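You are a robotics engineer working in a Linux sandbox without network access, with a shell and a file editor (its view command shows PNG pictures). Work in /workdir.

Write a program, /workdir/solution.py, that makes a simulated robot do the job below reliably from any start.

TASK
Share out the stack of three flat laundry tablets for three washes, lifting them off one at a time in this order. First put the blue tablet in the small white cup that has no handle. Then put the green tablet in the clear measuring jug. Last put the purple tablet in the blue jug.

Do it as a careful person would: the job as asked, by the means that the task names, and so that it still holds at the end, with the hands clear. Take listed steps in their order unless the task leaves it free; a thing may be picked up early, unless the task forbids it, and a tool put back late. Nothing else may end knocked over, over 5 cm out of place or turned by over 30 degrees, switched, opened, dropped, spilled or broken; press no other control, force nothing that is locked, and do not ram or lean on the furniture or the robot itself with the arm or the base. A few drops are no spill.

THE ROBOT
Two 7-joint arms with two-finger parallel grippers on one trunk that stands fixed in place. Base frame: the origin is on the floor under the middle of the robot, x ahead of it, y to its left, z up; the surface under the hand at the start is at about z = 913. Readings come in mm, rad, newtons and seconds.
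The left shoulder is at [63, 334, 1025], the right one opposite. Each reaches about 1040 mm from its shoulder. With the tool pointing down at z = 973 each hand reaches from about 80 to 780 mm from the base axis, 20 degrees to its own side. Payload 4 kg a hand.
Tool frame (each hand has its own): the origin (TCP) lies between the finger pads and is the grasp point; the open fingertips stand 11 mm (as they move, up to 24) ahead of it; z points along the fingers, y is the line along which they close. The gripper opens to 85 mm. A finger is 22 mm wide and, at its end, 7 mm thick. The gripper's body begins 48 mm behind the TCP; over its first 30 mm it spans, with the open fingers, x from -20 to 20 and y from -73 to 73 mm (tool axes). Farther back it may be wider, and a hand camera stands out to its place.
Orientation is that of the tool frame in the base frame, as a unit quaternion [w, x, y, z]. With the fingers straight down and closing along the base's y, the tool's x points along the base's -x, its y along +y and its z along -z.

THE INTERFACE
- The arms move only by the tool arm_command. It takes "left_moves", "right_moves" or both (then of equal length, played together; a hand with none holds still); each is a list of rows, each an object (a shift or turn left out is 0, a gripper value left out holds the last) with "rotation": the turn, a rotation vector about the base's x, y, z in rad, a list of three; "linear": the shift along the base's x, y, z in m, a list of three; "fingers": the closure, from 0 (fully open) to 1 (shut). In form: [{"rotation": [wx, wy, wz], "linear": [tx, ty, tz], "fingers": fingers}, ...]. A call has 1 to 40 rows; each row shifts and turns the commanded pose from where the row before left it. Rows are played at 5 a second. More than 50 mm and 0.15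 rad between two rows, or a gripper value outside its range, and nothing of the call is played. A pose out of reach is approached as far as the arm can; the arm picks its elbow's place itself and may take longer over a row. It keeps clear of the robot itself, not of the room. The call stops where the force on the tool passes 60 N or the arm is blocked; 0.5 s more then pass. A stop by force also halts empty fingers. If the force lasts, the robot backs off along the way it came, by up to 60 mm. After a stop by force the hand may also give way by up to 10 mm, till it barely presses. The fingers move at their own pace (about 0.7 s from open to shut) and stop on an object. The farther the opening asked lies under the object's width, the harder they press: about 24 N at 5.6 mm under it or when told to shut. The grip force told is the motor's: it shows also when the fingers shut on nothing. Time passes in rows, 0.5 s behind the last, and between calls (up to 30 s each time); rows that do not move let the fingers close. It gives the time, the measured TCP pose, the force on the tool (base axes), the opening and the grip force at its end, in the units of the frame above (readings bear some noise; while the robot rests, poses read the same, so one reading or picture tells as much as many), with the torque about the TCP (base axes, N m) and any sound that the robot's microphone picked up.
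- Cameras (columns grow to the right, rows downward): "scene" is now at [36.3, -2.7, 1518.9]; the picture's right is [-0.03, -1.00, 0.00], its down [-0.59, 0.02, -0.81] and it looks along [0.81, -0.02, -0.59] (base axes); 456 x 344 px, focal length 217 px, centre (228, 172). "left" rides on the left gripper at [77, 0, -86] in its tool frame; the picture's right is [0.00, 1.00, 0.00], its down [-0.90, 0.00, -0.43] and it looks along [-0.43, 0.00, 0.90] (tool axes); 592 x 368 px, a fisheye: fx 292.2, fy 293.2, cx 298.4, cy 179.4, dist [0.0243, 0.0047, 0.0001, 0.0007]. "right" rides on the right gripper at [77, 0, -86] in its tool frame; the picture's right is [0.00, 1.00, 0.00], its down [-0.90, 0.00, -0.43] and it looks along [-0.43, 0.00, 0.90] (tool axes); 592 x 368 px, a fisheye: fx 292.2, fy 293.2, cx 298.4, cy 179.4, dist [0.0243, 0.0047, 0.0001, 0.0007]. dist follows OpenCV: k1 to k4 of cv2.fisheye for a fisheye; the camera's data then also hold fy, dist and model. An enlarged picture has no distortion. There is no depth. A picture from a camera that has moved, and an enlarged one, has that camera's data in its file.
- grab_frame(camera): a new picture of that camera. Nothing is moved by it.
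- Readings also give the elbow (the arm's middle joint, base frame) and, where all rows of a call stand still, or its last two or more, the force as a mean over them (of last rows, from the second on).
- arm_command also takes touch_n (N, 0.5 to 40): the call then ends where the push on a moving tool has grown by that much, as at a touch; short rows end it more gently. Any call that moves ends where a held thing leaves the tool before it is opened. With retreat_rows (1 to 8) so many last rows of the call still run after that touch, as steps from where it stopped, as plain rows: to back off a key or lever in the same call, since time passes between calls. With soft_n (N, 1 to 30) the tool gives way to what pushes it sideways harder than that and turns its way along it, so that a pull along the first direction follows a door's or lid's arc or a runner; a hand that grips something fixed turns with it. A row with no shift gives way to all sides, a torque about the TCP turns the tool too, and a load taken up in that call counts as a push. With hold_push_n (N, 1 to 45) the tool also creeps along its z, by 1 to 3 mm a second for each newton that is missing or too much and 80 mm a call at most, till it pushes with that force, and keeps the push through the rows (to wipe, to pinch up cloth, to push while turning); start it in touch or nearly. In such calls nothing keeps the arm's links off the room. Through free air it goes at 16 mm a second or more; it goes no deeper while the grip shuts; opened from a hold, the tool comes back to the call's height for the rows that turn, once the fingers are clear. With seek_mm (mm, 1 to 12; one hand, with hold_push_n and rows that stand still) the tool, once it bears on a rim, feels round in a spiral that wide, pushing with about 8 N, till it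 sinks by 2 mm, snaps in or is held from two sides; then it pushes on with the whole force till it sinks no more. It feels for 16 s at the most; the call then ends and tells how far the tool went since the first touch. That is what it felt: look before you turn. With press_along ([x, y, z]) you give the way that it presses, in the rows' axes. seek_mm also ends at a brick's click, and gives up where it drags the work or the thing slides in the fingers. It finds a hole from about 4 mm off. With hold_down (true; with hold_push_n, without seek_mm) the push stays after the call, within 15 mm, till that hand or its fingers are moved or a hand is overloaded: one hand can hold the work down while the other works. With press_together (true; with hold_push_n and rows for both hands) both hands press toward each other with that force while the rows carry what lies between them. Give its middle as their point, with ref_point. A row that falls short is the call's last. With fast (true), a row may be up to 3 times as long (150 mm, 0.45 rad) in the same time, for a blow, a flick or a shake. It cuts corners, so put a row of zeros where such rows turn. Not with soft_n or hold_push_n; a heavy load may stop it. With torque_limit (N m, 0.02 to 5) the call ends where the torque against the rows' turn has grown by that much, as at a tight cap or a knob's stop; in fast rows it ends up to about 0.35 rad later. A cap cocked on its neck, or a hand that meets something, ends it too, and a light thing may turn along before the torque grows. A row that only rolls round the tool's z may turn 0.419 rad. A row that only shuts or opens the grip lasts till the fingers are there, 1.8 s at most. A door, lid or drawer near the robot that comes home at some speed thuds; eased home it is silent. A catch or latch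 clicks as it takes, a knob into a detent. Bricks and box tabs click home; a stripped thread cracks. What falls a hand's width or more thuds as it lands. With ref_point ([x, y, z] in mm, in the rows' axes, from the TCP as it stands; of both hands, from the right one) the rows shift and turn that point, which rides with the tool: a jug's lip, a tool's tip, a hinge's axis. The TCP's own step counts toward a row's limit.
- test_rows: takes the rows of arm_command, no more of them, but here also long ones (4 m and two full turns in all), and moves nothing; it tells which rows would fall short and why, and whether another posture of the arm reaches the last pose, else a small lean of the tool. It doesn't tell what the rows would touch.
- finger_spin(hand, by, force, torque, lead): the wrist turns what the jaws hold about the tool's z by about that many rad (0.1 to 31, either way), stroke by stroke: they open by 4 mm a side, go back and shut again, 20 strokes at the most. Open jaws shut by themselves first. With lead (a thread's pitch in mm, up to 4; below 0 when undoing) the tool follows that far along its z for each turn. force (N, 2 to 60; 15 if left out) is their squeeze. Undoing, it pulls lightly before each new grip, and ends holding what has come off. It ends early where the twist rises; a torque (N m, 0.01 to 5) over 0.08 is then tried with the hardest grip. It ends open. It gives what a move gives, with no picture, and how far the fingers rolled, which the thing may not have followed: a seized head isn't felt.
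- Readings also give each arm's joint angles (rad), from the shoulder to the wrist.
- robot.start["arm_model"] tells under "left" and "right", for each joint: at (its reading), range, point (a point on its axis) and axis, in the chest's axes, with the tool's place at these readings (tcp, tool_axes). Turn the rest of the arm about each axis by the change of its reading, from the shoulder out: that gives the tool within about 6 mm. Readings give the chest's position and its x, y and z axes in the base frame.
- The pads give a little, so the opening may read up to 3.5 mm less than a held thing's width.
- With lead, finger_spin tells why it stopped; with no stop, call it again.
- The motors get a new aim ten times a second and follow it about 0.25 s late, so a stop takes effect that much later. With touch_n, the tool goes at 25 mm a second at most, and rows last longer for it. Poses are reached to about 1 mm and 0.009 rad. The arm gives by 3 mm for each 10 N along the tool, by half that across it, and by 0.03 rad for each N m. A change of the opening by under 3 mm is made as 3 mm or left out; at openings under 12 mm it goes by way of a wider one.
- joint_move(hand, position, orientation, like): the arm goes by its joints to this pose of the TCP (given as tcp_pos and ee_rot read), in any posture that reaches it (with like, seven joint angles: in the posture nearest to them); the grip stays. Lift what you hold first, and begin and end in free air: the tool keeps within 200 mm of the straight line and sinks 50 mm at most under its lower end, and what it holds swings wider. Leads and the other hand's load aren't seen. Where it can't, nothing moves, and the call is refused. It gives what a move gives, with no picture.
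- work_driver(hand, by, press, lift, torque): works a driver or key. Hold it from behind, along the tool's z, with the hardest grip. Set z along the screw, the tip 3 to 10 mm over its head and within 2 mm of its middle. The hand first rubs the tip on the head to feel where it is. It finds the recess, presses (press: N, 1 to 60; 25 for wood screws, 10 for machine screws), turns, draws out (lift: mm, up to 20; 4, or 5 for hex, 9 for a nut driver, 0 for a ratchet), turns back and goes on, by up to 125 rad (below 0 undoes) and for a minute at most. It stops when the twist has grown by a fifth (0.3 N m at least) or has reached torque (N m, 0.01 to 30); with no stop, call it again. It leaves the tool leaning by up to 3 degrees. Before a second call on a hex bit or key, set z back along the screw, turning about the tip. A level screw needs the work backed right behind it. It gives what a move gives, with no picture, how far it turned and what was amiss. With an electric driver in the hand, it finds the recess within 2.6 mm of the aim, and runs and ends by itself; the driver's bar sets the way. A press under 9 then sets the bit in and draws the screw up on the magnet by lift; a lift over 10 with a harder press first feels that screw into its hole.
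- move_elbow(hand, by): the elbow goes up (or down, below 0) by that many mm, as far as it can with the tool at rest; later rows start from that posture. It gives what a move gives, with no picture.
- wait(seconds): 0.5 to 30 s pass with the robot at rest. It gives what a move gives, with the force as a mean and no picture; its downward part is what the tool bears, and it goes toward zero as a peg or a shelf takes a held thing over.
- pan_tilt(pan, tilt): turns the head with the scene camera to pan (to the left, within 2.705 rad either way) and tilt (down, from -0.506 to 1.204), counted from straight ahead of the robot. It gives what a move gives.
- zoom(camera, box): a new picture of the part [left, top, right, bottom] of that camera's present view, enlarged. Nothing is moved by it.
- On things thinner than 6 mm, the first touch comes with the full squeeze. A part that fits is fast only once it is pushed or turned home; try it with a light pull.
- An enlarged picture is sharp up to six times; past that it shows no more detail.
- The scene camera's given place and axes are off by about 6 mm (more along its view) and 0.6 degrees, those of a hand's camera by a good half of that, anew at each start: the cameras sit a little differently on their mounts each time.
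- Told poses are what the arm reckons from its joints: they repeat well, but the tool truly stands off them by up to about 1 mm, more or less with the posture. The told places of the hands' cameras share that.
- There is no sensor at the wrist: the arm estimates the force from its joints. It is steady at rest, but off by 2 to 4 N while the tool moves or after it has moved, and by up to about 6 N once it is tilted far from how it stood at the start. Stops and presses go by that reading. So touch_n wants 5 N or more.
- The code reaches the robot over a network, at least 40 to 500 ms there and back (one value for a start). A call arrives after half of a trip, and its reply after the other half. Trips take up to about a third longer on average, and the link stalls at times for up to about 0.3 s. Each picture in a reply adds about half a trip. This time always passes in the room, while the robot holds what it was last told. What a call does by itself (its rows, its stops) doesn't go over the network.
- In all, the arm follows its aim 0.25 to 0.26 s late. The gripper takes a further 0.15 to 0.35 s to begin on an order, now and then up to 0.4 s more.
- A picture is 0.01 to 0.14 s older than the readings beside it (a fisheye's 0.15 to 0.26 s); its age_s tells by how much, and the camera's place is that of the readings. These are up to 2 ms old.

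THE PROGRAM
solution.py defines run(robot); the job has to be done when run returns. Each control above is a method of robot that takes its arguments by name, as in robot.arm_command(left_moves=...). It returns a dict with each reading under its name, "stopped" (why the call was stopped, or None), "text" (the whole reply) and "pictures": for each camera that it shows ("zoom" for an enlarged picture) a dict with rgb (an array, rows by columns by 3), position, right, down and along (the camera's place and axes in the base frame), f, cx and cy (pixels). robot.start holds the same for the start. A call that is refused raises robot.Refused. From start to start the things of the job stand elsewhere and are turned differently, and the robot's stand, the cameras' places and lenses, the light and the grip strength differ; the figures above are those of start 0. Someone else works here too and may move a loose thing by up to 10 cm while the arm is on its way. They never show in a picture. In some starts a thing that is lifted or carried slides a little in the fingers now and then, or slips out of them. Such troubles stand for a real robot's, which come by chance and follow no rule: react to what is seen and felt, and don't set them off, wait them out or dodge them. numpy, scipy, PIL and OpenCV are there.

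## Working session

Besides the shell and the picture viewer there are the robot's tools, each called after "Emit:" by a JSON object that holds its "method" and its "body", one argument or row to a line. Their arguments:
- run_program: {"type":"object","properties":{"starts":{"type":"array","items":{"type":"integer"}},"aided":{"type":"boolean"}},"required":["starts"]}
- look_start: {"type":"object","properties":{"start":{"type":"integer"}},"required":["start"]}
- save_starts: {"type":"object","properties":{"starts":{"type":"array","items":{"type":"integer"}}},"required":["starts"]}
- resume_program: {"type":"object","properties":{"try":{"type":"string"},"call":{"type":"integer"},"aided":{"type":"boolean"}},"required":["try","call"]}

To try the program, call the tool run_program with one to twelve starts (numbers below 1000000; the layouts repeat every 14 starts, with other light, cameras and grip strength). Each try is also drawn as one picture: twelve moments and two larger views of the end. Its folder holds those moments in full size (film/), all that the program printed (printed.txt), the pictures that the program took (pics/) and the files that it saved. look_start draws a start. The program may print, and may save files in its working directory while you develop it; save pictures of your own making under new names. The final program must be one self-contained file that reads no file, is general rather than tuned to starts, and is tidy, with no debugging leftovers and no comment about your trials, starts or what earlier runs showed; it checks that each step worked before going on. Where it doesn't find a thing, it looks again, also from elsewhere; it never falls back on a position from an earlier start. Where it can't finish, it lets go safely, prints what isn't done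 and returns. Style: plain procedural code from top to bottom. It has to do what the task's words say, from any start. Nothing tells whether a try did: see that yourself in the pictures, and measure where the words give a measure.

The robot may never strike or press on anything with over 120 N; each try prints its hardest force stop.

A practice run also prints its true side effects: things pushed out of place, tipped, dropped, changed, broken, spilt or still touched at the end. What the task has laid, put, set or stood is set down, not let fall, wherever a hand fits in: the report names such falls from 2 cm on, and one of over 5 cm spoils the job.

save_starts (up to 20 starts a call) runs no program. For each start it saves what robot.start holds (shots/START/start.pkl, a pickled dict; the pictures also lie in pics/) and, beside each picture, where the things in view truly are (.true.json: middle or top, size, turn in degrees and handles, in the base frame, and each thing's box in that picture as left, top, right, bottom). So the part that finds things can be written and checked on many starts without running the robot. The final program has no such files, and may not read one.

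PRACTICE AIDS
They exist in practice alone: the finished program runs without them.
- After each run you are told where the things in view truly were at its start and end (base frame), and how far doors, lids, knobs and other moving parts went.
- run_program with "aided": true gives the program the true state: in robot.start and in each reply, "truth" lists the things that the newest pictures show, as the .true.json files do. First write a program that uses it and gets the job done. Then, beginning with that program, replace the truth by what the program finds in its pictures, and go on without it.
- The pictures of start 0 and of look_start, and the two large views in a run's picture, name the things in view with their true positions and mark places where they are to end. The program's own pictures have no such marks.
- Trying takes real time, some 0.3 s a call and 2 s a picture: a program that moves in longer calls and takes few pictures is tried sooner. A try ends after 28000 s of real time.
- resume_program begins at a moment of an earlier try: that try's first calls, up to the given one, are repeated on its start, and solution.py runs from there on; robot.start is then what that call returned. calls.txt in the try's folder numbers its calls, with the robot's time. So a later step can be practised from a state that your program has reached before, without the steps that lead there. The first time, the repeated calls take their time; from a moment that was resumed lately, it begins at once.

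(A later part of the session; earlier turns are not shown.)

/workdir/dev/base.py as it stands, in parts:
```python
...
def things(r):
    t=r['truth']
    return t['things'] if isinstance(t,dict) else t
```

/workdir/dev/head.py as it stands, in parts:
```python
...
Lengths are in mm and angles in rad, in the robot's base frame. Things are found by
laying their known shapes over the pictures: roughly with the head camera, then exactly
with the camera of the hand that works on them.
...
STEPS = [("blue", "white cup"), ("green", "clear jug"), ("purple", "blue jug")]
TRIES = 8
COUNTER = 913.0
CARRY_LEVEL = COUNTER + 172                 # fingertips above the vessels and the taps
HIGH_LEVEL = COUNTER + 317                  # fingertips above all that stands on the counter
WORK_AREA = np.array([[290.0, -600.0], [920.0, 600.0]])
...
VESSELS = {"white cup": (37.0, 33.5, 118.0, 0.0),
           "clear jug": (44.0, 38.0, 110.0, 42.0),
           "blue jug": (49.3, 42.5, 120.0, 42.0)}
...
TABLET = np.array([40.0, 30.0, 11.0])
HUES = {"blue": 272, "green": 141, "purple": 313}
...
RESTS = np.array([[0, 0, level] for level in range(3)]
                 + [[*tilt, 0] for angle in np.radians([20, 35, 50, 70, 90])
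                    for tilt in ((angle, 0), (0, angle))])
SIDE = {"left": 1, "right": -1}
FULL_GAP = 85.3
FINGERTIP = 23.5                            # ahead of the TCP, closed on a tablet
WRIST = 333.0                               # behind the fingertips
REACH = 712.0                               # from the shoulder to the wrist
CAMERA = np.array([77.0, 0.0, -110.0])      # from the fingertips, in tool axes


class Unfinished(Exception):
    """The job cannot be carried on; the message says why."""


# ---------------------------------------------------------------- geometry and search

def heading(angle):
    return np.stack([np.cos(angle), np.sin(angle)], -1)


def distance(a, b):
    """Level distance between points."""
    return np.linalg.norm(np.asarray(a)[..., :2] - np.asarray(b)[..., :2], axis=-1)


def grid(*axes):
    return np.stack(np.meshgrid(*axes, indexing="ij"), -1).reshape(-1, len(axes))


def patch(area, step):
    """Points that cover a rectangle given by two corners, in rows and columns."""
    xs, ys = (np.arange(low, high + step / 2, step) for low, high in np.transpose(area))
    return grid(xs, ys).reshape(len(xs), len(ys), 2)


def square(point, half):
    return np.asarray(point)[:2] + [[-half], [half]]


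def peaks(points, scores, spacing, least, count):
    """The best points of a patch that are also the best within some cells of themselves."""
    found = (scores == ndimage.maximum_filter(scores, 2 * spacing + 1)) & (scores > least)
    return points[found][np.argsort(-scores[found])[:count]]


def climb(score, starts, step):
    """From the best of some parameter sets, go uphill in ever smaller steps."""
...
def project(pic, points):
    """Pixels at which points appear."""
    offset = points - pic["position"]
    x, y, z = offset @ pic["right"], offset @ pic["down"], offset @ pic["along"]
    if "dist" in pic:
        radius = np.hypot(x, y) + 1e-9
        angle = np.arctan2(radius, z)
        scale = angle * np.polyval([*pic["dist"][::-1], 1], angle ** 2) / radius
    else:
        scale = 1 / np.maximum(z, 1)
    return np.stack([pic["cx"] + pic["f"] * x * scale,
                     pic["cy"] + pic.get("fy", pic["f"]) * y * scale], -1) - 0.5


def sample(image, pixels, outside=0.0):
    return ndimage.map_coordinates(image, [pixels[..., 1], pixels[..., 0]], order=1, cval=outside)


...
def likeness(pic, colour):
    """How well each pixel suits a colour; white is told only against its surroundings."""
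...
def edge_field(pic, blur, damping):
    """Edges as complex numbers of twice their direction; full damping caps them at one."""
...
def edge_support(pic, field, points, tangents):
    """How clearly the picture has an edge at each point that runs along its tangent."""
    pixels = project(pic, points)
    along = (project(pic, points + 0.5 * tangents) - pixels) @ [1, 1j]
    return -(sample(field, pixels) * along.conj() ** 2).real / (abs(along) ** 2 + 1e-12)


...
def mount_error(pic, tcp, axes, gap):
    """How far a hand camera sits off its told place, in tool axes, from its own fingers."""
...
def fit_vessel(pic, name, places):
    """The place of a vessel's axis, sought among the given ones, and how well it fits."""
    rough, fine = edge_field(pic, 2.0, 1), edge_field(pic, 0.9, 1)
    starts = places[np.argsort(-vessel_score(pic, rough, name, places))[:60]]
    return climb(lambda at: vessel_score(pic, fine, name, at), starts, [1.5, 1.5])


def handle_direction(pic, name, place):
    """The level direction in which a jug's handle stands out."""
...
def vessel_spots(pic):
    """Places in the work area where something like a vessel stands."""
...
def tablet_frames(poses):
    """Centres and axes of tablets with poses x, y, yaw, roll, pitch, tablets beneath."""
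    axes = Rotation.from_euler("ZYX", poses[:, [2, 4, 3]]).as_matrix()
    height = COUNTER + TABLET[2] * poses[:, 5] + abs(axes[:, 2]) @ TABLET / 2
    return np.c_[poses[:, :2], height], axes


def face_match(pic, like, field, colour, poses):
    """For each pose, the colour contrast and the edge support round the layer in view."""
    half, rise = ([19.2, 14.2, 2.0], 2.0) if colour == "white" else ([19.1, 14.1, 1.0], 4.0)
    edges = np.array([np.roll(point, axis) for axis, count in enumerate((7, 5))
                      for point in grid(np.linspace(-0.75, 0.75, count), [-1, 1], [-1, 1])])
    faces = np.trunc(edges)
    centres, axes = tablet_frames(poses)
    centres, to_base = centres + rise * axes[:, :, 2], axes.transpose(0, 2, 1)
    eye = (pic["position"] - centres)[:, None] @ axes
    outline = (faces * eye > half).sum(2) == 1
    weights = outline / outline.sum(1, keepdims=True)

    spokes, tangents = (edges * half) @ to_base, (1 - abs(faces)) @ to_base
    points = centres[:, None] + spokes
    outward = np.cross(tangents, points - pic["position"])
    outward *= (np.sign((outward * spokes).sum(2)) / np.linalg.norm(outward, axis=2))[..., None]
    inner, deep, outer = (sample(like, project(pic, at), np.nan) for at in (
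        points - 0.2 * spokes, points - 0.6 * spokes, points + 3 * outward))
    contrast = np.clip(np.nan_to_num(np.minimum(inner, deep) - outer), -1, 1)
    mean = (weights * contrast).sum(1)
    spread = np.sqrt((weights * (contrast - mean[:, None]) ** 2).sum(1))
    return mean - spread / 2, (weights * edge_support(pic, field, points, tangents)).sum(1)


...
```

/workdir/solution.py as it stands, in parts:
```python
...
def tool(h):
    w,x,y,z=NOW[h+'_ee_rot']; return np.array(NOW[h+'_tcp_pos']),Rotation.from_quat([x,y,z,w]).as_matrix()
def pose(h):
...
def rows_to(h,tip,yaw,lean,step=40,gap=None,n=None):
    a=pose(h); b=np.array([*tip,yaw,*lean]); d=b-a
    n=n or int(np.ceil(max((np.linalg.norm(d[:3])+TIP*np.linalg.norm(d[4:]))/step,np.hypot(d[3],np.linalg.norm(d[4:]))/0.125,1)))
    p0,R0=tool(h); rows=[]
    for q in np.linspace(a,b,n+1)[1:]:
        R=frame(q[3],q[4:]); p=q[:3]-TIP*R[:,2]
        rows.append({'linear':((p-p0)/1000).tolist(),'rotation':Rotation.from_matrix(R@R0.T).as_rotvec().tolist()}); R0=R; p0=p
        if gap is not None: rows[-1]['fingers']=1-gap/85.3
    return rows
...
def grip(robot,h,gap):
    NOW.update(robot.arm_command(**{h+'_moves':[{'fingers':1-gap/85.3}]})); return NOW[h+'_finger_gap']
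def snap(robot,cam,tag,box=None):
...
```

View /workdir/view/a.png

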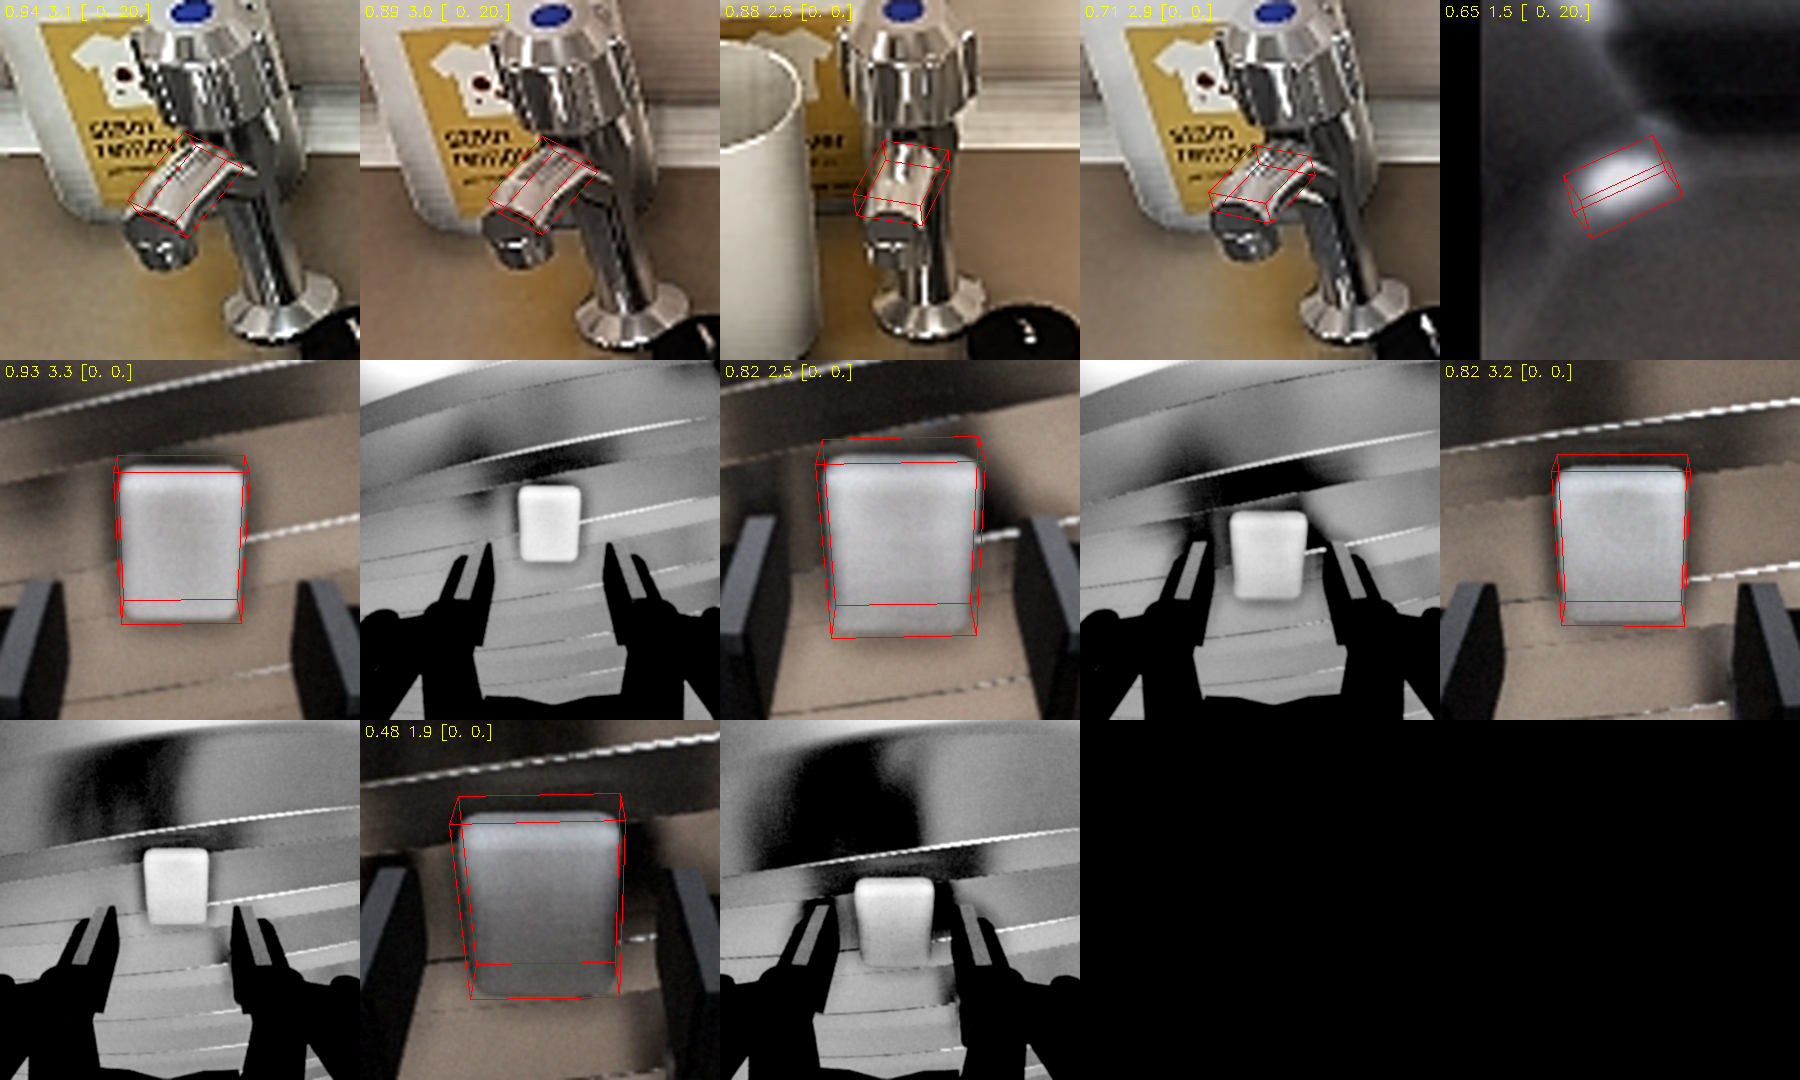

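```bash
cd /workdir; grep -ho '"foot_top_z": \[[0-9.]*' shots/2*/pics/000_scene.true.json | sort | uniq -c | head; python3 - <<'E'
import json,glob,collections
c=collections.Counter()
for f in glob.glob('/workdir/shots/2*/pics/000_scene.true.json'):
    T=json.load(open(f)); T=T['things'] if isinstance(T,dict) and 'things' in T else T
    for t in T:
        if 'jug' in t['name'] or 'cup' in t['name'] or 'tablet' in t['name']: c[t['name'],tuple(t['size']),tuple(t.get('foot_top_z',()))]+=1
print(c)
E
python3 - <<'E'
s=open('/workdir/dev/head.py').read()
a=s.index('def face_match'); 
s=s[:a]+'''def face_match(pic, like, field, face, poses):
    """For each pose, how evenly the layer in view stands out, and how sharp its outline is."""
    half, rise = ([19.2, 14.2, 2.0], 2.0) if face == "white" else ([19.1, 14.1, 1.0], 4.0)
    edges = np.array([np.roll(point, axis) for axis, count in enumerate((7, 5))
                      for point in grid(np.linspace(-0.75, 0.75, count), [-1, 1], [-1, 1])])
    normals = np.trunc(edges)
    centres, axes = tablet_frames(poses)
    centres, to_base = centres + rise * axes[:, :, 2], axes.transpose(0, 2, 1)
    eye = (pic["position"] - centres)[:, None] @ axes
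    on_outline = (normals * eye > half).sum(2) == 1

    def mean(values):
        return np.average(values, 1, on_outline)[:, None]

    def spread(values):
        return np.sqrt(mean((values - mean(values)) ** 2))

    spokes, tangents = (edges * half) @ to_base, (1 - abs(normals)) @ to_base
    points = centres[:, None] + spokes
    outward = np.cross(tangents, points - pic["position"])
    outward *= (np.sign((outward * spokes).sum(2)) / np.linalg.norm(outward, axis=2))[..., None]
    inner, deep, outer = (sample(like, project(pic, at)) for at in (
        points - 0.2 * spokes, points - 0.6 * spokes, points + 3 * outward))
    contrast = np.clip(np.minimum(inner, deep) - outer, -1, 1)
    quality = mean(contrast) - spread(contrast) / 2 - spread(inner - deep)
    return quality[:, 0], mean(edge_support(pic, field, points, tangents))[:, 0]


def fit_tablet(pic, face, spot):
    """The tablet that best explains a face of some colour seen in line with a spot."""
    like, field = likeness(pic, face), edge_field(pic, 0.8, 0.6)

    def score(poses):
        quality, sharpness = face_match(pic, like, field, face, poses)
        lies_flat = ~poses[:, 3:5].any(1)
        return quality + 0.5 * np.log1p(np.maximum(sharpness, 0)) + 0.1 * lies_flat

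    sight = spot - pic["position"]
    shifts = grid([-3, 0, 3], [-3, 0, 3], np.radians(np.arange(0, 360, 12)))
    fits = []
    for rest in RESTS:
        poses = np.c_[shifts, np.tile(rest, (len(shifts), 1))]
        centres, axes = tablet_frames(poses)
        faces = centres + 3 * axes[:, :, 2]
        seen = spot + sight * (faces[:, 2:] - spot[2]) / sight[2]
        poses[:, :2] += (seen - 3 * axes[:, :, 2])[:, :2]
        fits.append(climb(score, poses, [1, 1, 0.06, 0, 0, 0]))
    pose = max(fits, key=lambda fit: fit[1])[0][None]
    (centre,), (axes,) = tablet_frames(pose)
    (quality,), (sharpness,) = face_match(pic, like, field, face, pose)
    return SimpleNamespace(face=face, centre=centre, axes=axes,
                           quality=quality * min(sharpness / 2.5, 1) if sharpness > 0 else 0)


def tablet_spots(pic, face, area):
    """Points just above the counter in line with patches of a colour and a tablet's size."""
    places = patch(area + [[-40], [40]], 2)
    points = np.dstack([places, np.full(places.shape[:2], COUNTER + TABLET[2])])
    like = likeness(pic, face)
    plan = sample(like, project(pic, points), np.median(like))
    ring = cv2.circle(np.zeros((37, 37), np.uint8), (18, 18), 17, 1)
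    scores = (cv2.GaussianBlur(plan, (0, 0), 4)
              - ndimage.percentile_filter(plan, 75, footprint=ring))
    least = 0.35 if face == "white" else 0.12
    return peaks(points[20:-20, 20:-20], scores[20:-20, 20:-20], 10, least, 6)
'''
s=s.replace('''CAMERA = np.array([77.0, 0.0, -110.0])      # from the fingertips, in tool axes
''','''CAMERA = np.array([77.0, 0.0, -110.0])      # from the fingertips, in tool axes
PLAY = 16.0                                 # how much wider than a tablet the fingers open
SQUEEZE = 5.0                               # how much narrower they are told to close
# One half of the hand as boxes: x, y and the distance behind the fingertips, from and to.
# The y of a finger's boxes counts from its pad.
FINGER_BOXES = [(-11, 11, 0, 7, 0, 40), (-8, 8, 7, 14, 6, 46), (-15, 15, 0, 32, 46, 70)]
BODY_BOXES = [(-19, 19, 0, 70, 70, 110), (-54, 43, 0, 43, 100, 160),
              (62, 97, 0, 14, 106, 142), (37, 80, 0, 46, 160, 197)]
''')
open('/workdir/dev/head.py','w').write(s)
E
cat > dev/tail.py <<'E'


# ---------------------------------------------------------------- moving the hands

def shoulder(hand):
    return np.array([63.0, 334.0 * SIDE[hand], 1025.0])


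def bearing(hand, point):
    return np.angle((point - shoulder(hand))[:2] @ [1, 1j])


def tool_axes(yaw, lean):
    """The tool pointing down, turned by yaw, its fingers then swung by a level vector."""
    turn = Rotation.from_rotvec([lean[1], -lean[0], 0]) * Rotation.from_euler("z", yaw)
    return turn.as_matrix() * [-1, 1, -1]


def pointing(lean):
    return tool_axes(0, lean)[:, 2]


def measured_tool(job, hand):
    axes = Rotation.from_quat(np.roll(job.now[hand + "_ee_rot"], -1)).as_matrix()
    return np.array(job.now[hand + "_tcp_pos"]), axes


def measured_pose(job, hand):
    """Fingertips, yaw and lean of a hand; the yaw counts the way that the wrist can turn."""
    tcp, axes = measured_tool(job, hand)
    lean = axes[:2, 2] / np.sinc(np.arccos(min(-axes[2, 2], 1)) / np.pi)
    yaw = np.arctan2(*(axes[:, 1] @ tool_axes(0, lean))[:2])
    yaw = SIDE[hand] * ((SIDE[hand] * yaw + 1.9) % (2 * np.pi) - 1.9)
    return tcp + FINGERTIP * axes[:, 2], yaw, lean


def in_reach(hand, tip, lean, back=0.0):
    return np.linalg.norm(tip - (WRIST + back) * pointing(lean) - shoulder(hand)) < REACH


def reaching_lean(hand, tip, lean, back=0.0):
    """The lean, made as much greater as the hand needs to get to a point or back from it."""
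    leans = lean + np.arange(0, 1, 0.02)[:, None] * heading(bearing(hand, tip))
    return next((more for more in leans if in_reach(hand, tip, more, back)), leans[-1])


def move(job, hand, tip, yaw, lean, step=40, gap=None, **options):
    """Take the fingertips straight to a point and tell whether they got there."""
    start = np.hstack(measured_pose(job, hand))
    goal = np.hstack([tip, yaw, reaching_lean(hand, tip, lean)])
    shift, turn = np.linalg.norm((goal - start).reshape(2, 3), axis=1)
    count = min(int(max(shift / step, turn / 0.125)) + 1, 40)
    tcp, axes = measured_tool(job, hand)
    rows = []
    for pose in np.linspace(start, goal, count + 1)[1:]:
        next_axes = tool_axes(pose[3], pose[4:])
        next_tcp = pose[:3] - FINGERTIP * next_axes[:, 2]
        rows.append({"linear": ((next_tcp - tcp) / 1000).tolist(),
                     "rotation": Rotation.from_matrix(next_axes @ axes.T).as_rotvec().tolist()})
        tcp, axes = next_tcp, next_axes
    if gap is not None:
        rows[0]["fingers"] = 1 - gap / FULL_GAP
    job.now.update(job.robot.arm_command(**{hand + "_moves": rows}, **options))
    return not job.now["stopped"] and np.linalg.norm(measured_pose(job, hand)[0] - tip) < 5


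def set_gap(job, hand, gap):
    job.now.update(job.robot.arm_command(**{hand + "_moves": [{"fingers": 1 - gap / FULL_GAP}]}))


def above(tip, lean):
    """The point at carrying height from which the fingers point at a lower one."""
    axis = pointing(lean)
    return tip + axis * min((CARRY_LEVEL - tip[2]) / axis[2], 0)


def draw_back(job, hand):
    """Draw a lowered hand back along its fingers to carrying height, gently at first."""
    for rise, step in ((30, 10), (np.inf, 30), (np.inf, 30)):
        tip, yaw, lean = measured_pose(job, hand)
        if tip[2] > CARRY_LEVEL - 10:
            return
        way = above(tip, lean) - tip
        move(job, hand, tip + way * min(rise / way[2], 1), yaw, lean, step)
    if measured_pose(job, hand)[0][2] < CARRY_LEVEL - 10:
        raise Unfinished(f"the {hand} hand cannot be raised")


def travel(job, hand, tip, yaw, lean, gap=None):
    """Go to a point at carrying height or higher, over all that stands in between."""
    draw_back(job, hand)
    if tip[2] >= HIGH_LEVEL:
        here, *turn = measured_pose(job, hand)
        if here[2] < HIGH_LEVEL - 50:
            nearer = here[:2] - 60 * heading(bearing(hand, here))
            move(job, hand, np.append(nearer, HIGH_LEVEL), *turn)
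    return move(job, hand, tip, yaw, lean, 30 if job.load else 40, gap)


def park(job, hand):
    """Take a hand clear of the counter and out of the head camera's way."""
    tip = np.array([250.0, 320.0 * SIDE[hand], HIGH_LEVEL])
    if np.linalg.norm(measured_pose(job, hand)[0] - tip) > 20:
        travel(job, hand, tip, 0.45 * SIDE[hand], np.zeros(2))


def holding(job):
    """Whether the fingers are still kept apart by the tablet that they took."""
    if job.load and job.now[job.load.hand + "_finger_gap"] < job.load.width - SQUEEZE + 2:
        print("The tablet has slipped out of the fingers.")
        job.load, job.astray = None, True
    return job.load is not None


# ---------------------------------------------------------------- looking

def look(job, camera):
    """A new picture. A hand camera's place is put right as soon as its fingers show well."""
    pic = dict(job.robot.grab_frame(camera=camera)["pictures"][camera], name=camera, shift=0.0)
    if camera in SIDE:
        tcp, axes = measured_tool(job, camera)
        if camera not in job.mounts:
            error, support = mount_error(pic, tcp, axes, job.now[camera + "_finger_gap"])
            if support > 1.8:
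                job.mounts[camera] = error
        pic["shift"] = axes @ job.mounts.get(camera, np.zeros(3))
        pic["position"] = pic["position"] + pic["shift"]
    return pic


def enlarge(job, pic, point, half):
    """A new, enlarged picture of what lies round a point, from where pic was taken."""
    whole = pic.get("whole", pic)
    size = np.array(whole["rgb"].shape[1::-1])
    extent = whole["f"] * half / np.linalg.norm(point - whole["position"]) * size / size[1]
    extent = np.minimum(extent, size / 2)
    middle = np.clip(project(whole, point), extent, size - extent)
    box = np.r_[middle - extent, middle + extent].tolist()
    close = job.robot.zoom(camera=whole["name"], box=box)["pictures"]["zoom"]
    return dict(close, position=close["position"] + whole["shift"], whole=whole)


def head_view(job):
    """The two halves of the counter as the head sees them, with the hands out of the way."""
    for hand in SIDE:
        park(job, hand)
    whole = look(job, "scene")
    return [enlarge(job, whole, np.array([600.0, y, COUNTER + 27]), 310) for y in (210, -210)]


def top_view(job, place):
    """What the nearer hand sees from high above a place, with its camera turned outward."""
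    hand = min(SIDE, key=lambda side: distance(shoulder(side), place))
    if job.load:
        hand = job.load.hand
    for other in SIDE.keys() - {hand}:
        park(job, other)
    tip = np.append(place, HIGH_LEVEL)
    outward = heading(bearing(hand, tip))
    yaw, lean = bearing(hand, tip) + SIDE[hand] * np.pi, 0.35 * outward
    for _ in range(3):
        lean = reaching_lean(hand, tip, lean)
        tip[:2] = place - 20 * outward - (tool_axes(yaw, lean) @ CAMERA)[:2]
    travel(job, hand, tip, yaw, lean, None if job.load else 55)
    return [look(job, hand)]


def further_views(job):
    """Views from above of each vessel, with what hides behind it, and of the whole counter."""
    places = [vessel.place for vessel in job.vessels.values()]
    for place in places + list(grid([700, 450], [200, -50, -300]).astype(float)):
        yield top_view(job, place)


def note_vessels(job, pics):
    """Note the vessels that the pictures show, each told by the shape that suits it best."""
    found, tried = {}, []
    for pic in pics:
        for spot in vessel_spots(pic):
            if len(found) == len(VESSELS) or any(distance(spot, old) < 30 for old in tried):
                continue
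            tried.append(spot)
            close = enlarge(job, pic, np.append(spot, COUNTER + 60), 120)
            places = patch(square(spot, 25), 2.5).reshape(-1, 2)
            fits = {name: fit_vessel(close, name, places) for name in VESSELS}
            name = max(fits, key=lambda shape: fits[shape][1])
            place, support = fits[name]
            if support > max(0.45, found[name].support if name in found else 0):
                found[name] = SimpleNamespace(place=place, support=support,
                                              handle=handle_direction(close, name, place))
    job.vessels.update(found)
    return found.keys()


def survey(job):
    """Find the three vessels standing, and return the head's view of the counter."""
    pics = head_view(job)
    missing = VESSELS.keys() - note_vessels(job, pics)
    if not missing:
        return pics
    for view in further_views(job):
        missing -= note_vessels(job, view)
        if not missing:
            return head_view(job)
    raise Unfinished("not found standing: " + ", ".join(sorted(missing)))


def follow_vessel(job, pic, name, span):
    """Find a vessel again near its last place; return how far it is from there, if seen."""
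    vessel = job.vessels[name]
    places = patch(square(vessel.place, span), 2.5).reshape(-1, 2)
    for other in job.vessels.keys() - {name}:
        places = places[distance(places, job.vessels[other].place) > 60]
    place, support = fit_vessel(pic, name, places)
    if support < 0.3:
        return None
    shift, vessel.place = distance(place, vessel.place), place
    return shift


def vessel_clearance(job, points):
    """How far some points stay from the vessels and their handles."""
    gaps = []
    for name, vessel in job.vessels.items():
        rim, foot, height, out = VESSELS[name]
        offset, rise = points[:, :2] - vessel.place, points[:, 2] - COUNTER
        wall = np.linalg.norm(offset, axis=1) - np.interp(rise, [0, height], [foot, rim])
        along = np.clip(offset @ vessel.handle, 0, rim + out - 6)
        handle = distance(offset, along[:, None] * vessel.handle) - 6
        side = np.minimum(wall, np.maximum(handle, 28 - rise))
        gaps.append(np.maximum(side, rise - height).min())
    return min(gaps)


def tablet_clearance(tablets, points):
    """How far some points stay from tablets and from what lies beneath them."""
    gaps = [np.inf]
    for tablet in tablets:
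        raised = np.c_[points[:, :2], np.maximum(points[:, 2], tablet.centre[2])]
        gaps.append((abs((raised - tablet.centre) @ tablet.axes) - TABLET / 2).max(1).min())
    return min(gaps)


def lies_in(job, point, name):
    return distance(point, job.vessels[name].place) < VESSELS[name][1] - 3


def tablets_showing(job, pics, face, area, blockers=(), name=None):
    """Tablets with a face of some colour in plain view, or inside the named vessel."""
    tried = []
    for pic in pics:
        for spot in tablet_spots(pic, face, area):
            sight = np.linspace(spot, pic["position"], 200)
            hidden = min(vessel_clearance(job, sight), tablet_clearance(blockers, sight)) < 0
            inside = name is not None and lies_in(job, spot, name)
            if (inside or not hidden) and all(distance(spot, old) > 15 for old in tried):
                tried.append(spot)
                yield fit_tablet(enlarge(job, pic, spot, 80), face, spot)


def spot_tablet(job, pics, colour, name, area):
    """The tablet of a colour or, failing that, one that has turned white side up."""
    job.others = [tablet for other in HUES if other != colour
                  for tablet in tablets_showing(job, pics, other, area) if tablet.quality > 0.4]
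    for face, blockers, least in ((colour, (), 0.5), ("white", job.others, 0.7)):
        for tablet in tablets_showing(job, pics, face, area, blockers, name):
            if tablet.quality > least:
                return tablet
    return None


def seen_inside(job, colour, name):
    """Whether the tablet is seen on the floor of its vessel, from above."""
    place = job.vessels[name].place
    tablet = spot_tablet(job, top_view(job, place), colour, name, square(place, 40))
    return tablet is not None and lies_in(job, tablet.centre, name)


# ---------------------------------------------------------------- taking a tablet

def hand_points(gap):
    """Points all over a hand, from its fingertips in tool axes, and along its way down."""
    boxes = np.r_[np.add(FINGER_BOXES, [0, 0, gap / 2, gap / 2, 0, 0]), BODY_BOXES]
    half = np.concatenate([grid(*np.linspace(box[::2], box[1::2], 5).T) for box in boxes])
    hand = np.r_[half * [1, 1, -1], half * [1, -1, -1]]
    return np.concatenate([hand - [0, 0, back] for back in (0, 35, 70, 105)])


def grasp_point(tablet, lean):
    """Where the fingertips go: past the tablet's middle, but short of what it lies on."""
    return tablet.centre + [0, 0, 11 * np.sin(np.linalg.norm(lean)) - 3]


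def plan_grasp(job, tablet, name, hands):
    """The handiest way to pinch a tablet that stays clear of the other things."""
    rim = np.append(job.vessels[name].place, COUNTER + VESSELS[name][2])
    grasps = []
    for axis in np.flatnonzero(abs(tablet.axes[2]) < 0.1):
        width = TABLET[axis]
        points = hand_points(width + PLAY)
        across = np.arctan2(-tablet.axes[0, axis], tablet.axes[1, axis])
        for hand in hands:
            ahead = bearing(hand, tablet.centre)
            stretch = np.linalg.norm(reaching_lean(hand, rim, np.zeros(2), 80))
            for half_turn, tilt in grid([0, np.pi], np.radians(np.arange(-40, 41, 8))):
                turn = (SIDE[hand] * (across + half_turn - ahead)) % (2 * np.pi)
                yaw = ahead + SIDE[hand] * turn
                lean = tilt * heading(yaw)
                tip = grasp_point(tablet, lean)
                if not (0.14 < turn < 3.5 and stretch < 0.75 and in_reach(hand, tip, lean)):
                    continue
                body = tip + points @ tool_axes(yaw, lean).T
                room = vessel_clearance(job, body)
                cost = (distance(shoulder(hand), rim) / 1000 + abs(tilt) + turn / 30 + width / 25
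                        + max(20 - room, 0) / 6
                        + max(2 - tablet_clearance(job.others, body), 0) / 2)
                if room > -3:
                    grasps.append(SimpleNamespace(hand=hand, axis=axis, width=width, tip=tip,
                                                  yaw=yaw, lean=lean, cost=cost))
    return min(grasps, key=lambda grasp: grasp.cost, default=None)


def hover(job, tablet, colour, name):
    """Line a hand up over the tablet until its camera agrees; return tablet and grasp."""
    grasp = plan_grasp(job, tablet, name, SIDE)
    if grasp is None:
        hand = min(SIDE, key=lambda side: distance(shoulder(side), tablet.centre))
        grasp = SimpleNamespace(hand=hand, width=TABLET[1], tip=tablet.centre, lean=np.zeros(2),
                                yaw=bearing(hand, tablet.centre) + SIDE[hand] * np.pi / 2)
    for _ in range(5):
        hand, aimed = grasp.hand, grasp
        for other in SIDE.keys() - {hand}:
            park(job, other)
        travel(job, hand, above(grasp.tip, grasp.lean), grasp.yaw, grasp.lean, grasp.width + PLAY)
        pic = look(job, hand)
        for near, vessel in job.vessels.items():
            if distance(vessel.place, grasp.tip) < 130:
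                follow_vessel(job, pic, near, 25)
        tablet = spot_tablet(job, [pic], colour, None, square(grasp.tip, 130))
        grasp = tablet and plan_grasp(job, tablet, name, SIDE)
        if grasp is None:
            break
        if (grasp.hand == hand and grasp.width == aimed.width and abs(grasp.yaw - aimed.yaw) < 0.3
                and distance(above(grasp.tip, grasp.lean), above(aimed.tip, aimed.lean)) < 30):
            return tablet, grasp
    return None, None


def pick_up(job, tablet, colour, name):
    """Lift the tablet. It is looked at again on the way down and just before the pinch."""
    tablet, grasp = hover(job, tablet, colour, name)
    if grasp is None:
        return
    hand, yaw, lean = grasp.hand, grasp.yaw, grasp.lean
    for back, step, slack, options in ((35, 30, 16, {}), (0, 5, 6, {"touch_n": 8})):
        tip = grasp_point(tablet, lean)
        arrived = move(job, hand, tip - back * pointing(lean), yaw, lean, step, **options)
        seen = fit_tablet(look(job, hand), tablet.face, tablet.centre + 3 * tablet.axes[:, 2])
        if not arrived or seen.quality < 0.25 or np.linalg.norm(seen.centre - tablet.centre) > slack:
            return
        tablet = seen
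    set_gap(job, hand, grasp.width - SQUEEZE)
    if abs(job.now[hand + "_finger_gap"] - grasp.width) > 3:
        set_gap(job, hand, grasp.width + PLAY)
        return
    job.load = SimpleNamespace(hand=hand, width=grasp.width, tip=tip, yaw=yaw, lean=lean)
    draw_back(job, hand)


# ---------------------------------------------------------------- putting it in its vessel

def lower_into(job, name):
    """Bring the held tablet inside a vessel's rim, finding the rim anew at each stage."""
    hand = job.load.hand
    radius, _, height, _ = VESSELS[name]
    # The fingers widen above their tips, so the room beside them sets how deep they go.
    depth = np.interp(radius - job.load.width / 2, [17, 22, 28], [4, 14, 22])
    draw_back(job, hand)
    for rise, step, slack, options in ((72, 30, 200, {}), (30, 15, 8, {}),
                                       (-depth, 5, 8, {"touch_n": 8})):
        rim = np.append(job.vessels[name].place, COUNTER + height)
        ahead = bearing(hand, rim)
        lean = reaching_lean(hand, rim, 0.2 * heading(ahead), 80)
        tip = rim + pointing(lean) * rise / pointing(lean)[2]
        arrived = move(job, hand, tip, ahead + 0.17 * SIDE[hand], lean, step, **options)
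        if not (holding(job) and arrived):
            return False
        shift = follow_vessel(job, look(job, hand), name, 120)
        if shift is None or shift > slack:
            return False
    return True


def let_go(job):
    hand, width, job.load = job.load.hand, job.load.width, None
    set_gap(job, hand, width + 4.5)
    draw_back(job, hand)


def put_in(job, name):
    """Let the held tablet go inside a vessel, and tell whether it came to that."""
    for _ in range(3):
        if holding(job) and lower_into(job, name):
            let_go(job)
            return True
    holding(job)
    return False


def put_back(job):
    """Set the held tablet down where it was taken."""
    load = job.load
    travel(job, load.hand, above(load.tip, load.lean), load.yaw, load.lean)
    move(job, load.hand, load.tip - 25 * pointing(load.lean), load.yaw, load.lean, 30, touch_n=8)
    move(job, load.hand, load.tip, load.yaw, load.lean, 5, touch_n=8)
    let_go(job)


# ---------------------------------------------------------------- the job

def search(job, pics, colour, name):
    """Look for a tablet in the head's view, then from above wherever it might hide."""
    tablet = spot_tablet(job, pics, colour, name, WORK_AREA)
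    if tablet is not None:
        return tablet
    for view in further_views(job):
        tablet = spot_tablet(job, view, colour, name, WORK_AREA)
        if tablet is not None:
            return tablet
    raise Unfinished(f"the {colour} tablet is not to be found on the counter")


def share_out(job, colour, name):
    """Get one tablet into its vessel, starting afresh whenever a step has not worked."""
    for _ in range(TRIES):
        pics = survey(job)
        if not holding(job):
            tablet = search(job, pics, colour, name)
            if lies_in(job, tablet.centre, name):
                return
            pick_up(job, tablet, colour, name)
        job.astray = False
        released = put_in(job, name)
        if (released or job.astray) and seen_inside(job, colour, name):
            return
        # A vessel can be too dark to see into: then it must do that the tablet lies nowhere else.
        if released and spot_tablet(job, survey(job), colour, None, WORK_AREA) is None:
            return
    raise Unfinished(f"the {colour} tablet could not be brought to the {name}")


def run(robot):
    job = SimpleNamespace(robot=robot, now=dict(robot.start), mounts={}, vessels={},
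                          others=[], load=None, astray=False)
    to_do = list(STEPS)
    try:
        job.now.update(robot.pan_tilt(pan=0.0, tilt=0.8))
        while to_do:
            share_out(job, *to_do[0])
            print("The %s tablet is in the %s." % to_do.pop(0))
        survey(job)
    except (Unfinished, robot.Refused) as trouble:
        print("Stopped:", trouble)
        for step in to_do:
            print("Not done: the %s tablet into the %s." % step)
        try:
            if holding(job):
                put_back(job)
            for hand in SIDE:
                park(job, hand)
        except (Unfinished, robot.Refused) as trouble:
            print("The hands could not be taken clear:", trouble)
E
cat > dev/harness.py <<'E'


# ======== practice harness (not part of the solution) ========
import pickle, time
LOG = []; TRACE = []
MODE = "__MODE__"
_run = run
def _r(v):
    if isinstance(v, SimpleNamespace): return "{" + " ".join(f"{k}={_r(x)}" for k, x in vars(v).items() if k != "axes") + (" up=%s x=%s" % (_r(v.axes[2]), _r(v.axes[:2, 0])) if hasattr(v, "axes") else "") + "}"
    if isinstance(v, np.ndarray): return str(v.round(2 if abs(v).max(initial=0) < 8 else 1).tolist()) if v.size < 9 else "arr"
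    if isinstance(v, (float, np.floating)): return "%.2f" % v
    if isinstance(v, (tuple, list)): return "(" + ",".join(_r(x) for x in v) + ")"
    if isinstance(v, dict): return "pic%s" % v.get("i", "") if "rgb" in v else "dict"
    return str(v)
def _wrap(name):
    f = globals()[name]
    def g(*a, **k):
        out = f(*a, **k)
        args = [x for x in a if not (isinstance(x, SimpleNamespace) and hasattr(x, "robot"))]
        if name in ("look", "enlarge"):
            out["i"] = len(LOG); LOG.append(dict(pic={k: v for k, v in out.items() if k != "whole"}, truth=STATE.truth, now={k: v for k, v in a[0].now.items() if k not in ("pictures", "truth", "text", "arm_model")}, vessels={n: dict(vars(v)) for n, v in a[0].vessels.items()}, call=STATE.calls))
        if name == "fit_tablet": LOG[a[0]["i"]].setdefault("fits", []).append((a[1], a[2], dict(vars(out))))
        extra = ""
        if name in ("move", "set_gap"): extra = " gap %s stop %s at %s elbow %s" % (a[0].now[a[1] + "_finger_gap"], a[0].now["stopped"], _r(measured_pose(a[0], a[1])[0]), a[0].now[a[1] + "_elbow"])
        TRACE.append("%d %s%s -> %s%s" % (STATE.calls, name, _r(args), _r(out), extra))
        return out
    globals()[name] = g
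STATE = SimpleNamespace(truth=None, calls=0)
for _n in "look enlarge fit_tablet fit_vessel mount_error move set_gap plan_grasp follow_vessel seen_inside put_in search spot_tablet".split(): _wrap(_n)
class Proxy:
    def __init__(self, robot):
        self._robot = robot; self.start = robot.start; self.Refused = robot.Refused
    def __getattr__(self, name):
        def call(**k):
            STATE.calls += 1; r = getattr(self._robot, name)(**k); STATE.truth = r.get("truth"); return r
        return call
def _inject(seed):
    """Open the fingers once per tablet at some point of the carry, as a slip would."""
    rng = np.random.default_rng(seed); inner = move; done = set(); real_share = share_out; cur = {}
    def share(job, colour, name):
        cur.update(colour=colour, when=rng.choice(MODE.split(",")), frac=rng.uniform(0.05, 1)); return real_share(job, colour, name)
    def mv(job, hand, tip, yaw, lean, step=40, gap=None, **options):
        if job.load and cur["colour"] not in done:
            here, y0, l0 = measured_pose(job, hand); w = cur["when"]; f = cur["frac"]
            far = distance(here, tip) > 90
            if (w == "lift" and here[2] > 940 and not far) or (w in ("carry", "rim") and far) or (w in ("lean", "edge") and not far):
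                done.add(cur["colour"])
                if w == "rim": f = 1 - rng.uniform(15, 70) / distance(here, tip)
                at = here + (tip - here) * f
                if w == "lean":
                    inner(job, hand, here + [0, 0, 6], y0, l0, 5); a = rng.uniform(0, 6.28); at = here + [*(heading(a) * [25, 20]), 6]; f = 0
                inner(job, hand, at, y0 + (yaw - y0) * f, l0 + (lean - l0) * f, step)
                set_gap(job, hand, job.load.width + 8); job.robot.wait(seconds=0.5)
                if w == "lean": inner(job, hand, at + [0, 0, 30], y0, l0, 10)
                set_gap(job, hand, job.load.width - SQUEEZE); print(" [dropped %s: %s at %s]" % (cur["colour"], w, at.round()))
                return False
        return inner(job, hand, tip, yaw, lean, step, gap, **options)
    globals().update(move=mv, share_out=share)
def run(robot):
    if MODE != "none": _inject(int(robot.start["pictures"]["scene"]["rgb"].sum()))
    try: _run(Proxy(robot))
    finally:
        pickle.dump(LOG, open("log.pkl", "wb")); open("trace.txt", "w").write("\n".join(TRACE))
E
cat > dev/build.sh <<'E'
#!/bin/bash
cd /workdir
if [ "$1" = final ]; then cat dev/head.py dev/tail.py > solution.py; else (cat dev/head.py dev/tail.py; sed "s/__MODE__/$1/" dev/harness.py) > solution.py; fi
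python3 -c "import solution" && wc -l solution.py
E
chmod +x dev/build.sh; dev/build.sh none
```

```text
    165 "foot_top_z": [913.0
     41 "foot_top_z": [924.0
     41 "foot_top_z": [935.0
Counter({('laundry tablet', (40.0, 30.0, 11.0), (935.0, 946.0)): 41, ('dosing cup', (76.0, 74.0, 118.0), (913.0, 1031.0)): 41, ('laundry tablet', (40.0, 30.0, 11.0), (924.0, 935.0)): 41, ('measuring jug', (130.0, 88.0, 110.0), (913.0, 1023.0)): 41, ('laundry tablet', (40.0, 30.0, 11.0), (913.0, 924.0)): 41, ('catch jug', (140.0, 98.0, 120.0), (913.0, 1033.0)): 41})
838 solution.py
```

Emit:
{"method": "run_program", "body": {
  "starts": [300,301],
  "aided": true
}}

```text
start 300: the program ran to its end; ended at 167 s after 118 calls; force stops 0; side effects: none; picture: runs/009_start300/film.png
truly, at the start (base frame, mm): laundry tablet middle [480.0, 20.0, 940.0], turned 180.0 degrees; dosing cup middle [586.0, 203.0, 972.0], turned 161.0 degrees; laundry tablet middle [480.0, 20.0, 929.0], turned 180.0 degrees; measuring jug middle [555.0, -169.0, 968.0], turned 145.0 degrees; laundry tablet middle [480.0, 20.0, 918.0], turned 180.0 degrees; catch jug middle [688.0, -343.0, 973.0], turned 133.0 degrees; cold tap handle middle [724.0, 290.0, 1038.0], turned to 0.0 degrees (shut 0.0, open 180.0)
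truly, at the end (base frame, mm): laundry tablet middle [588.0, 202.0, 922.0], turned 175.0 degrees; dosing cup middle [586.0, 203.0, 972.0], turned 161.0 degrees; laundry tablet middle [577.0, -178.0, 922.0], turned -171.0 degrees; measuring jug middle [555.0, -169.0, 968.0], turned 145.0 degrees; laundry tablet middle [707.0, -350.0, 922.0], turned 174.0 degrees; catch jug middle [688.0, -343.0, 973.0], turned 133.0 degrees
truly, parts that move: cold tap handle turns from 0 (shut) to 180 (open) degrees: 0 at the start, 0 to 0 on the way, 0 at the end; detergent drawer slides from 0 (shut) to 150 (open) mm: 0 at the start, 0 to 0 on the way, 0 at the end; washer spin speed button slides from 0 (shut) to 3 (open) mm: -0 at the start, -0 to -0 on the way, -0 at the end; washer extra rinse button slides from 0 (shut) to 3 (open) mm: -0 at the start, -0 to -0 on the way, -0 at the end; stain remover trigger turns from 0 (shut) to 24 (open) degrees: -0 at the start, -0 to -0 on the way, -0 at the end; hot tap handle turns from 0 (shut) to 180 (open) degrees: 0 at the start, 0 to 0 on the way, 0 at the end
The blue tablet is in the white cup.
The green tablet is in the clear jug.
The purple tablet is in the blue jug.

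start 301: the program ran to its end; ended at 142 s after 132 calls; force stops 0; side effects: none; picture: runs/009_start301/film.png
truly, at the start (base frame, mm): laundry tablet middle [480.0, 20.0, 940.0], turned 180.0 degrees; dosing cup middle [671.0, 103.0, 972.0], turned 26.0 degrees; laundry tablet middle [480.0, 20.0, 929.0], turned 180.0 degrees; measuring jug middle [735.0, -56.0, 968.0], turned -78.0 degrees; laundry tablet middle [480.0, 20.0, 918.0], turned 180.0 degrees; catch jug middle [660.0, -298.0, 973.0], turned -20.0 degrees; cold tap handle middle [724.0, 290.0, 1038.0], turned to 0.0 degrees (shut 0.0, open 180.0)
truly, at the end (base frame, mm): laundry tablet middle [666.0, 108.0, 922.0], turned -118.0 degrees; dosing cup middle [672.0, 104.0, 972.0], turned 32.0 degrees; laundry tablet middle [728.0, -34.0, 922.0], turned -36.0 degrees; measuring jug middle [736.0, -55.0, 968.0], turned -79.0 degrees; laundry tablet middle [645.0, -277.0, 922.0], turned -112.0 degrees; catch jug middle [660.0, -298.0, 973.0], turned -20.0 degrees
truly, parts that move: cold tap handle turns from 0 (shut) to 180 (open) degrees: 0 at the start, 0 to 0 on the way, 0 at the end; detergent drawer slides from 0 (shut) to 150 (open) mm: 0 at the start, 0 to 0 on the way, 0 at the end; washer spin speed button slides from 0 (shut) to 3 (open) mm: -0 at the start, -0 to -0 on the way, -0 at the end; washer extra rinse button slides from 0 (shut) to 3 (open) mm: -0 at the start, -0 to -0 on the way, -0 at the end; stain remover trigger turns from 0 (shut) to 24 (open) degrees: -0 at the start, -0 to -0 on the way, -0 at the end; hot tap handle turns from 0 (shut) to 180 (open) degrees: 0 at the start, 0 to 0 on the way, 0 at the end
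The blue tablet is in the white cup.
The green tablet is in the clear jug.
The purple tablet is in the blue jug.
```

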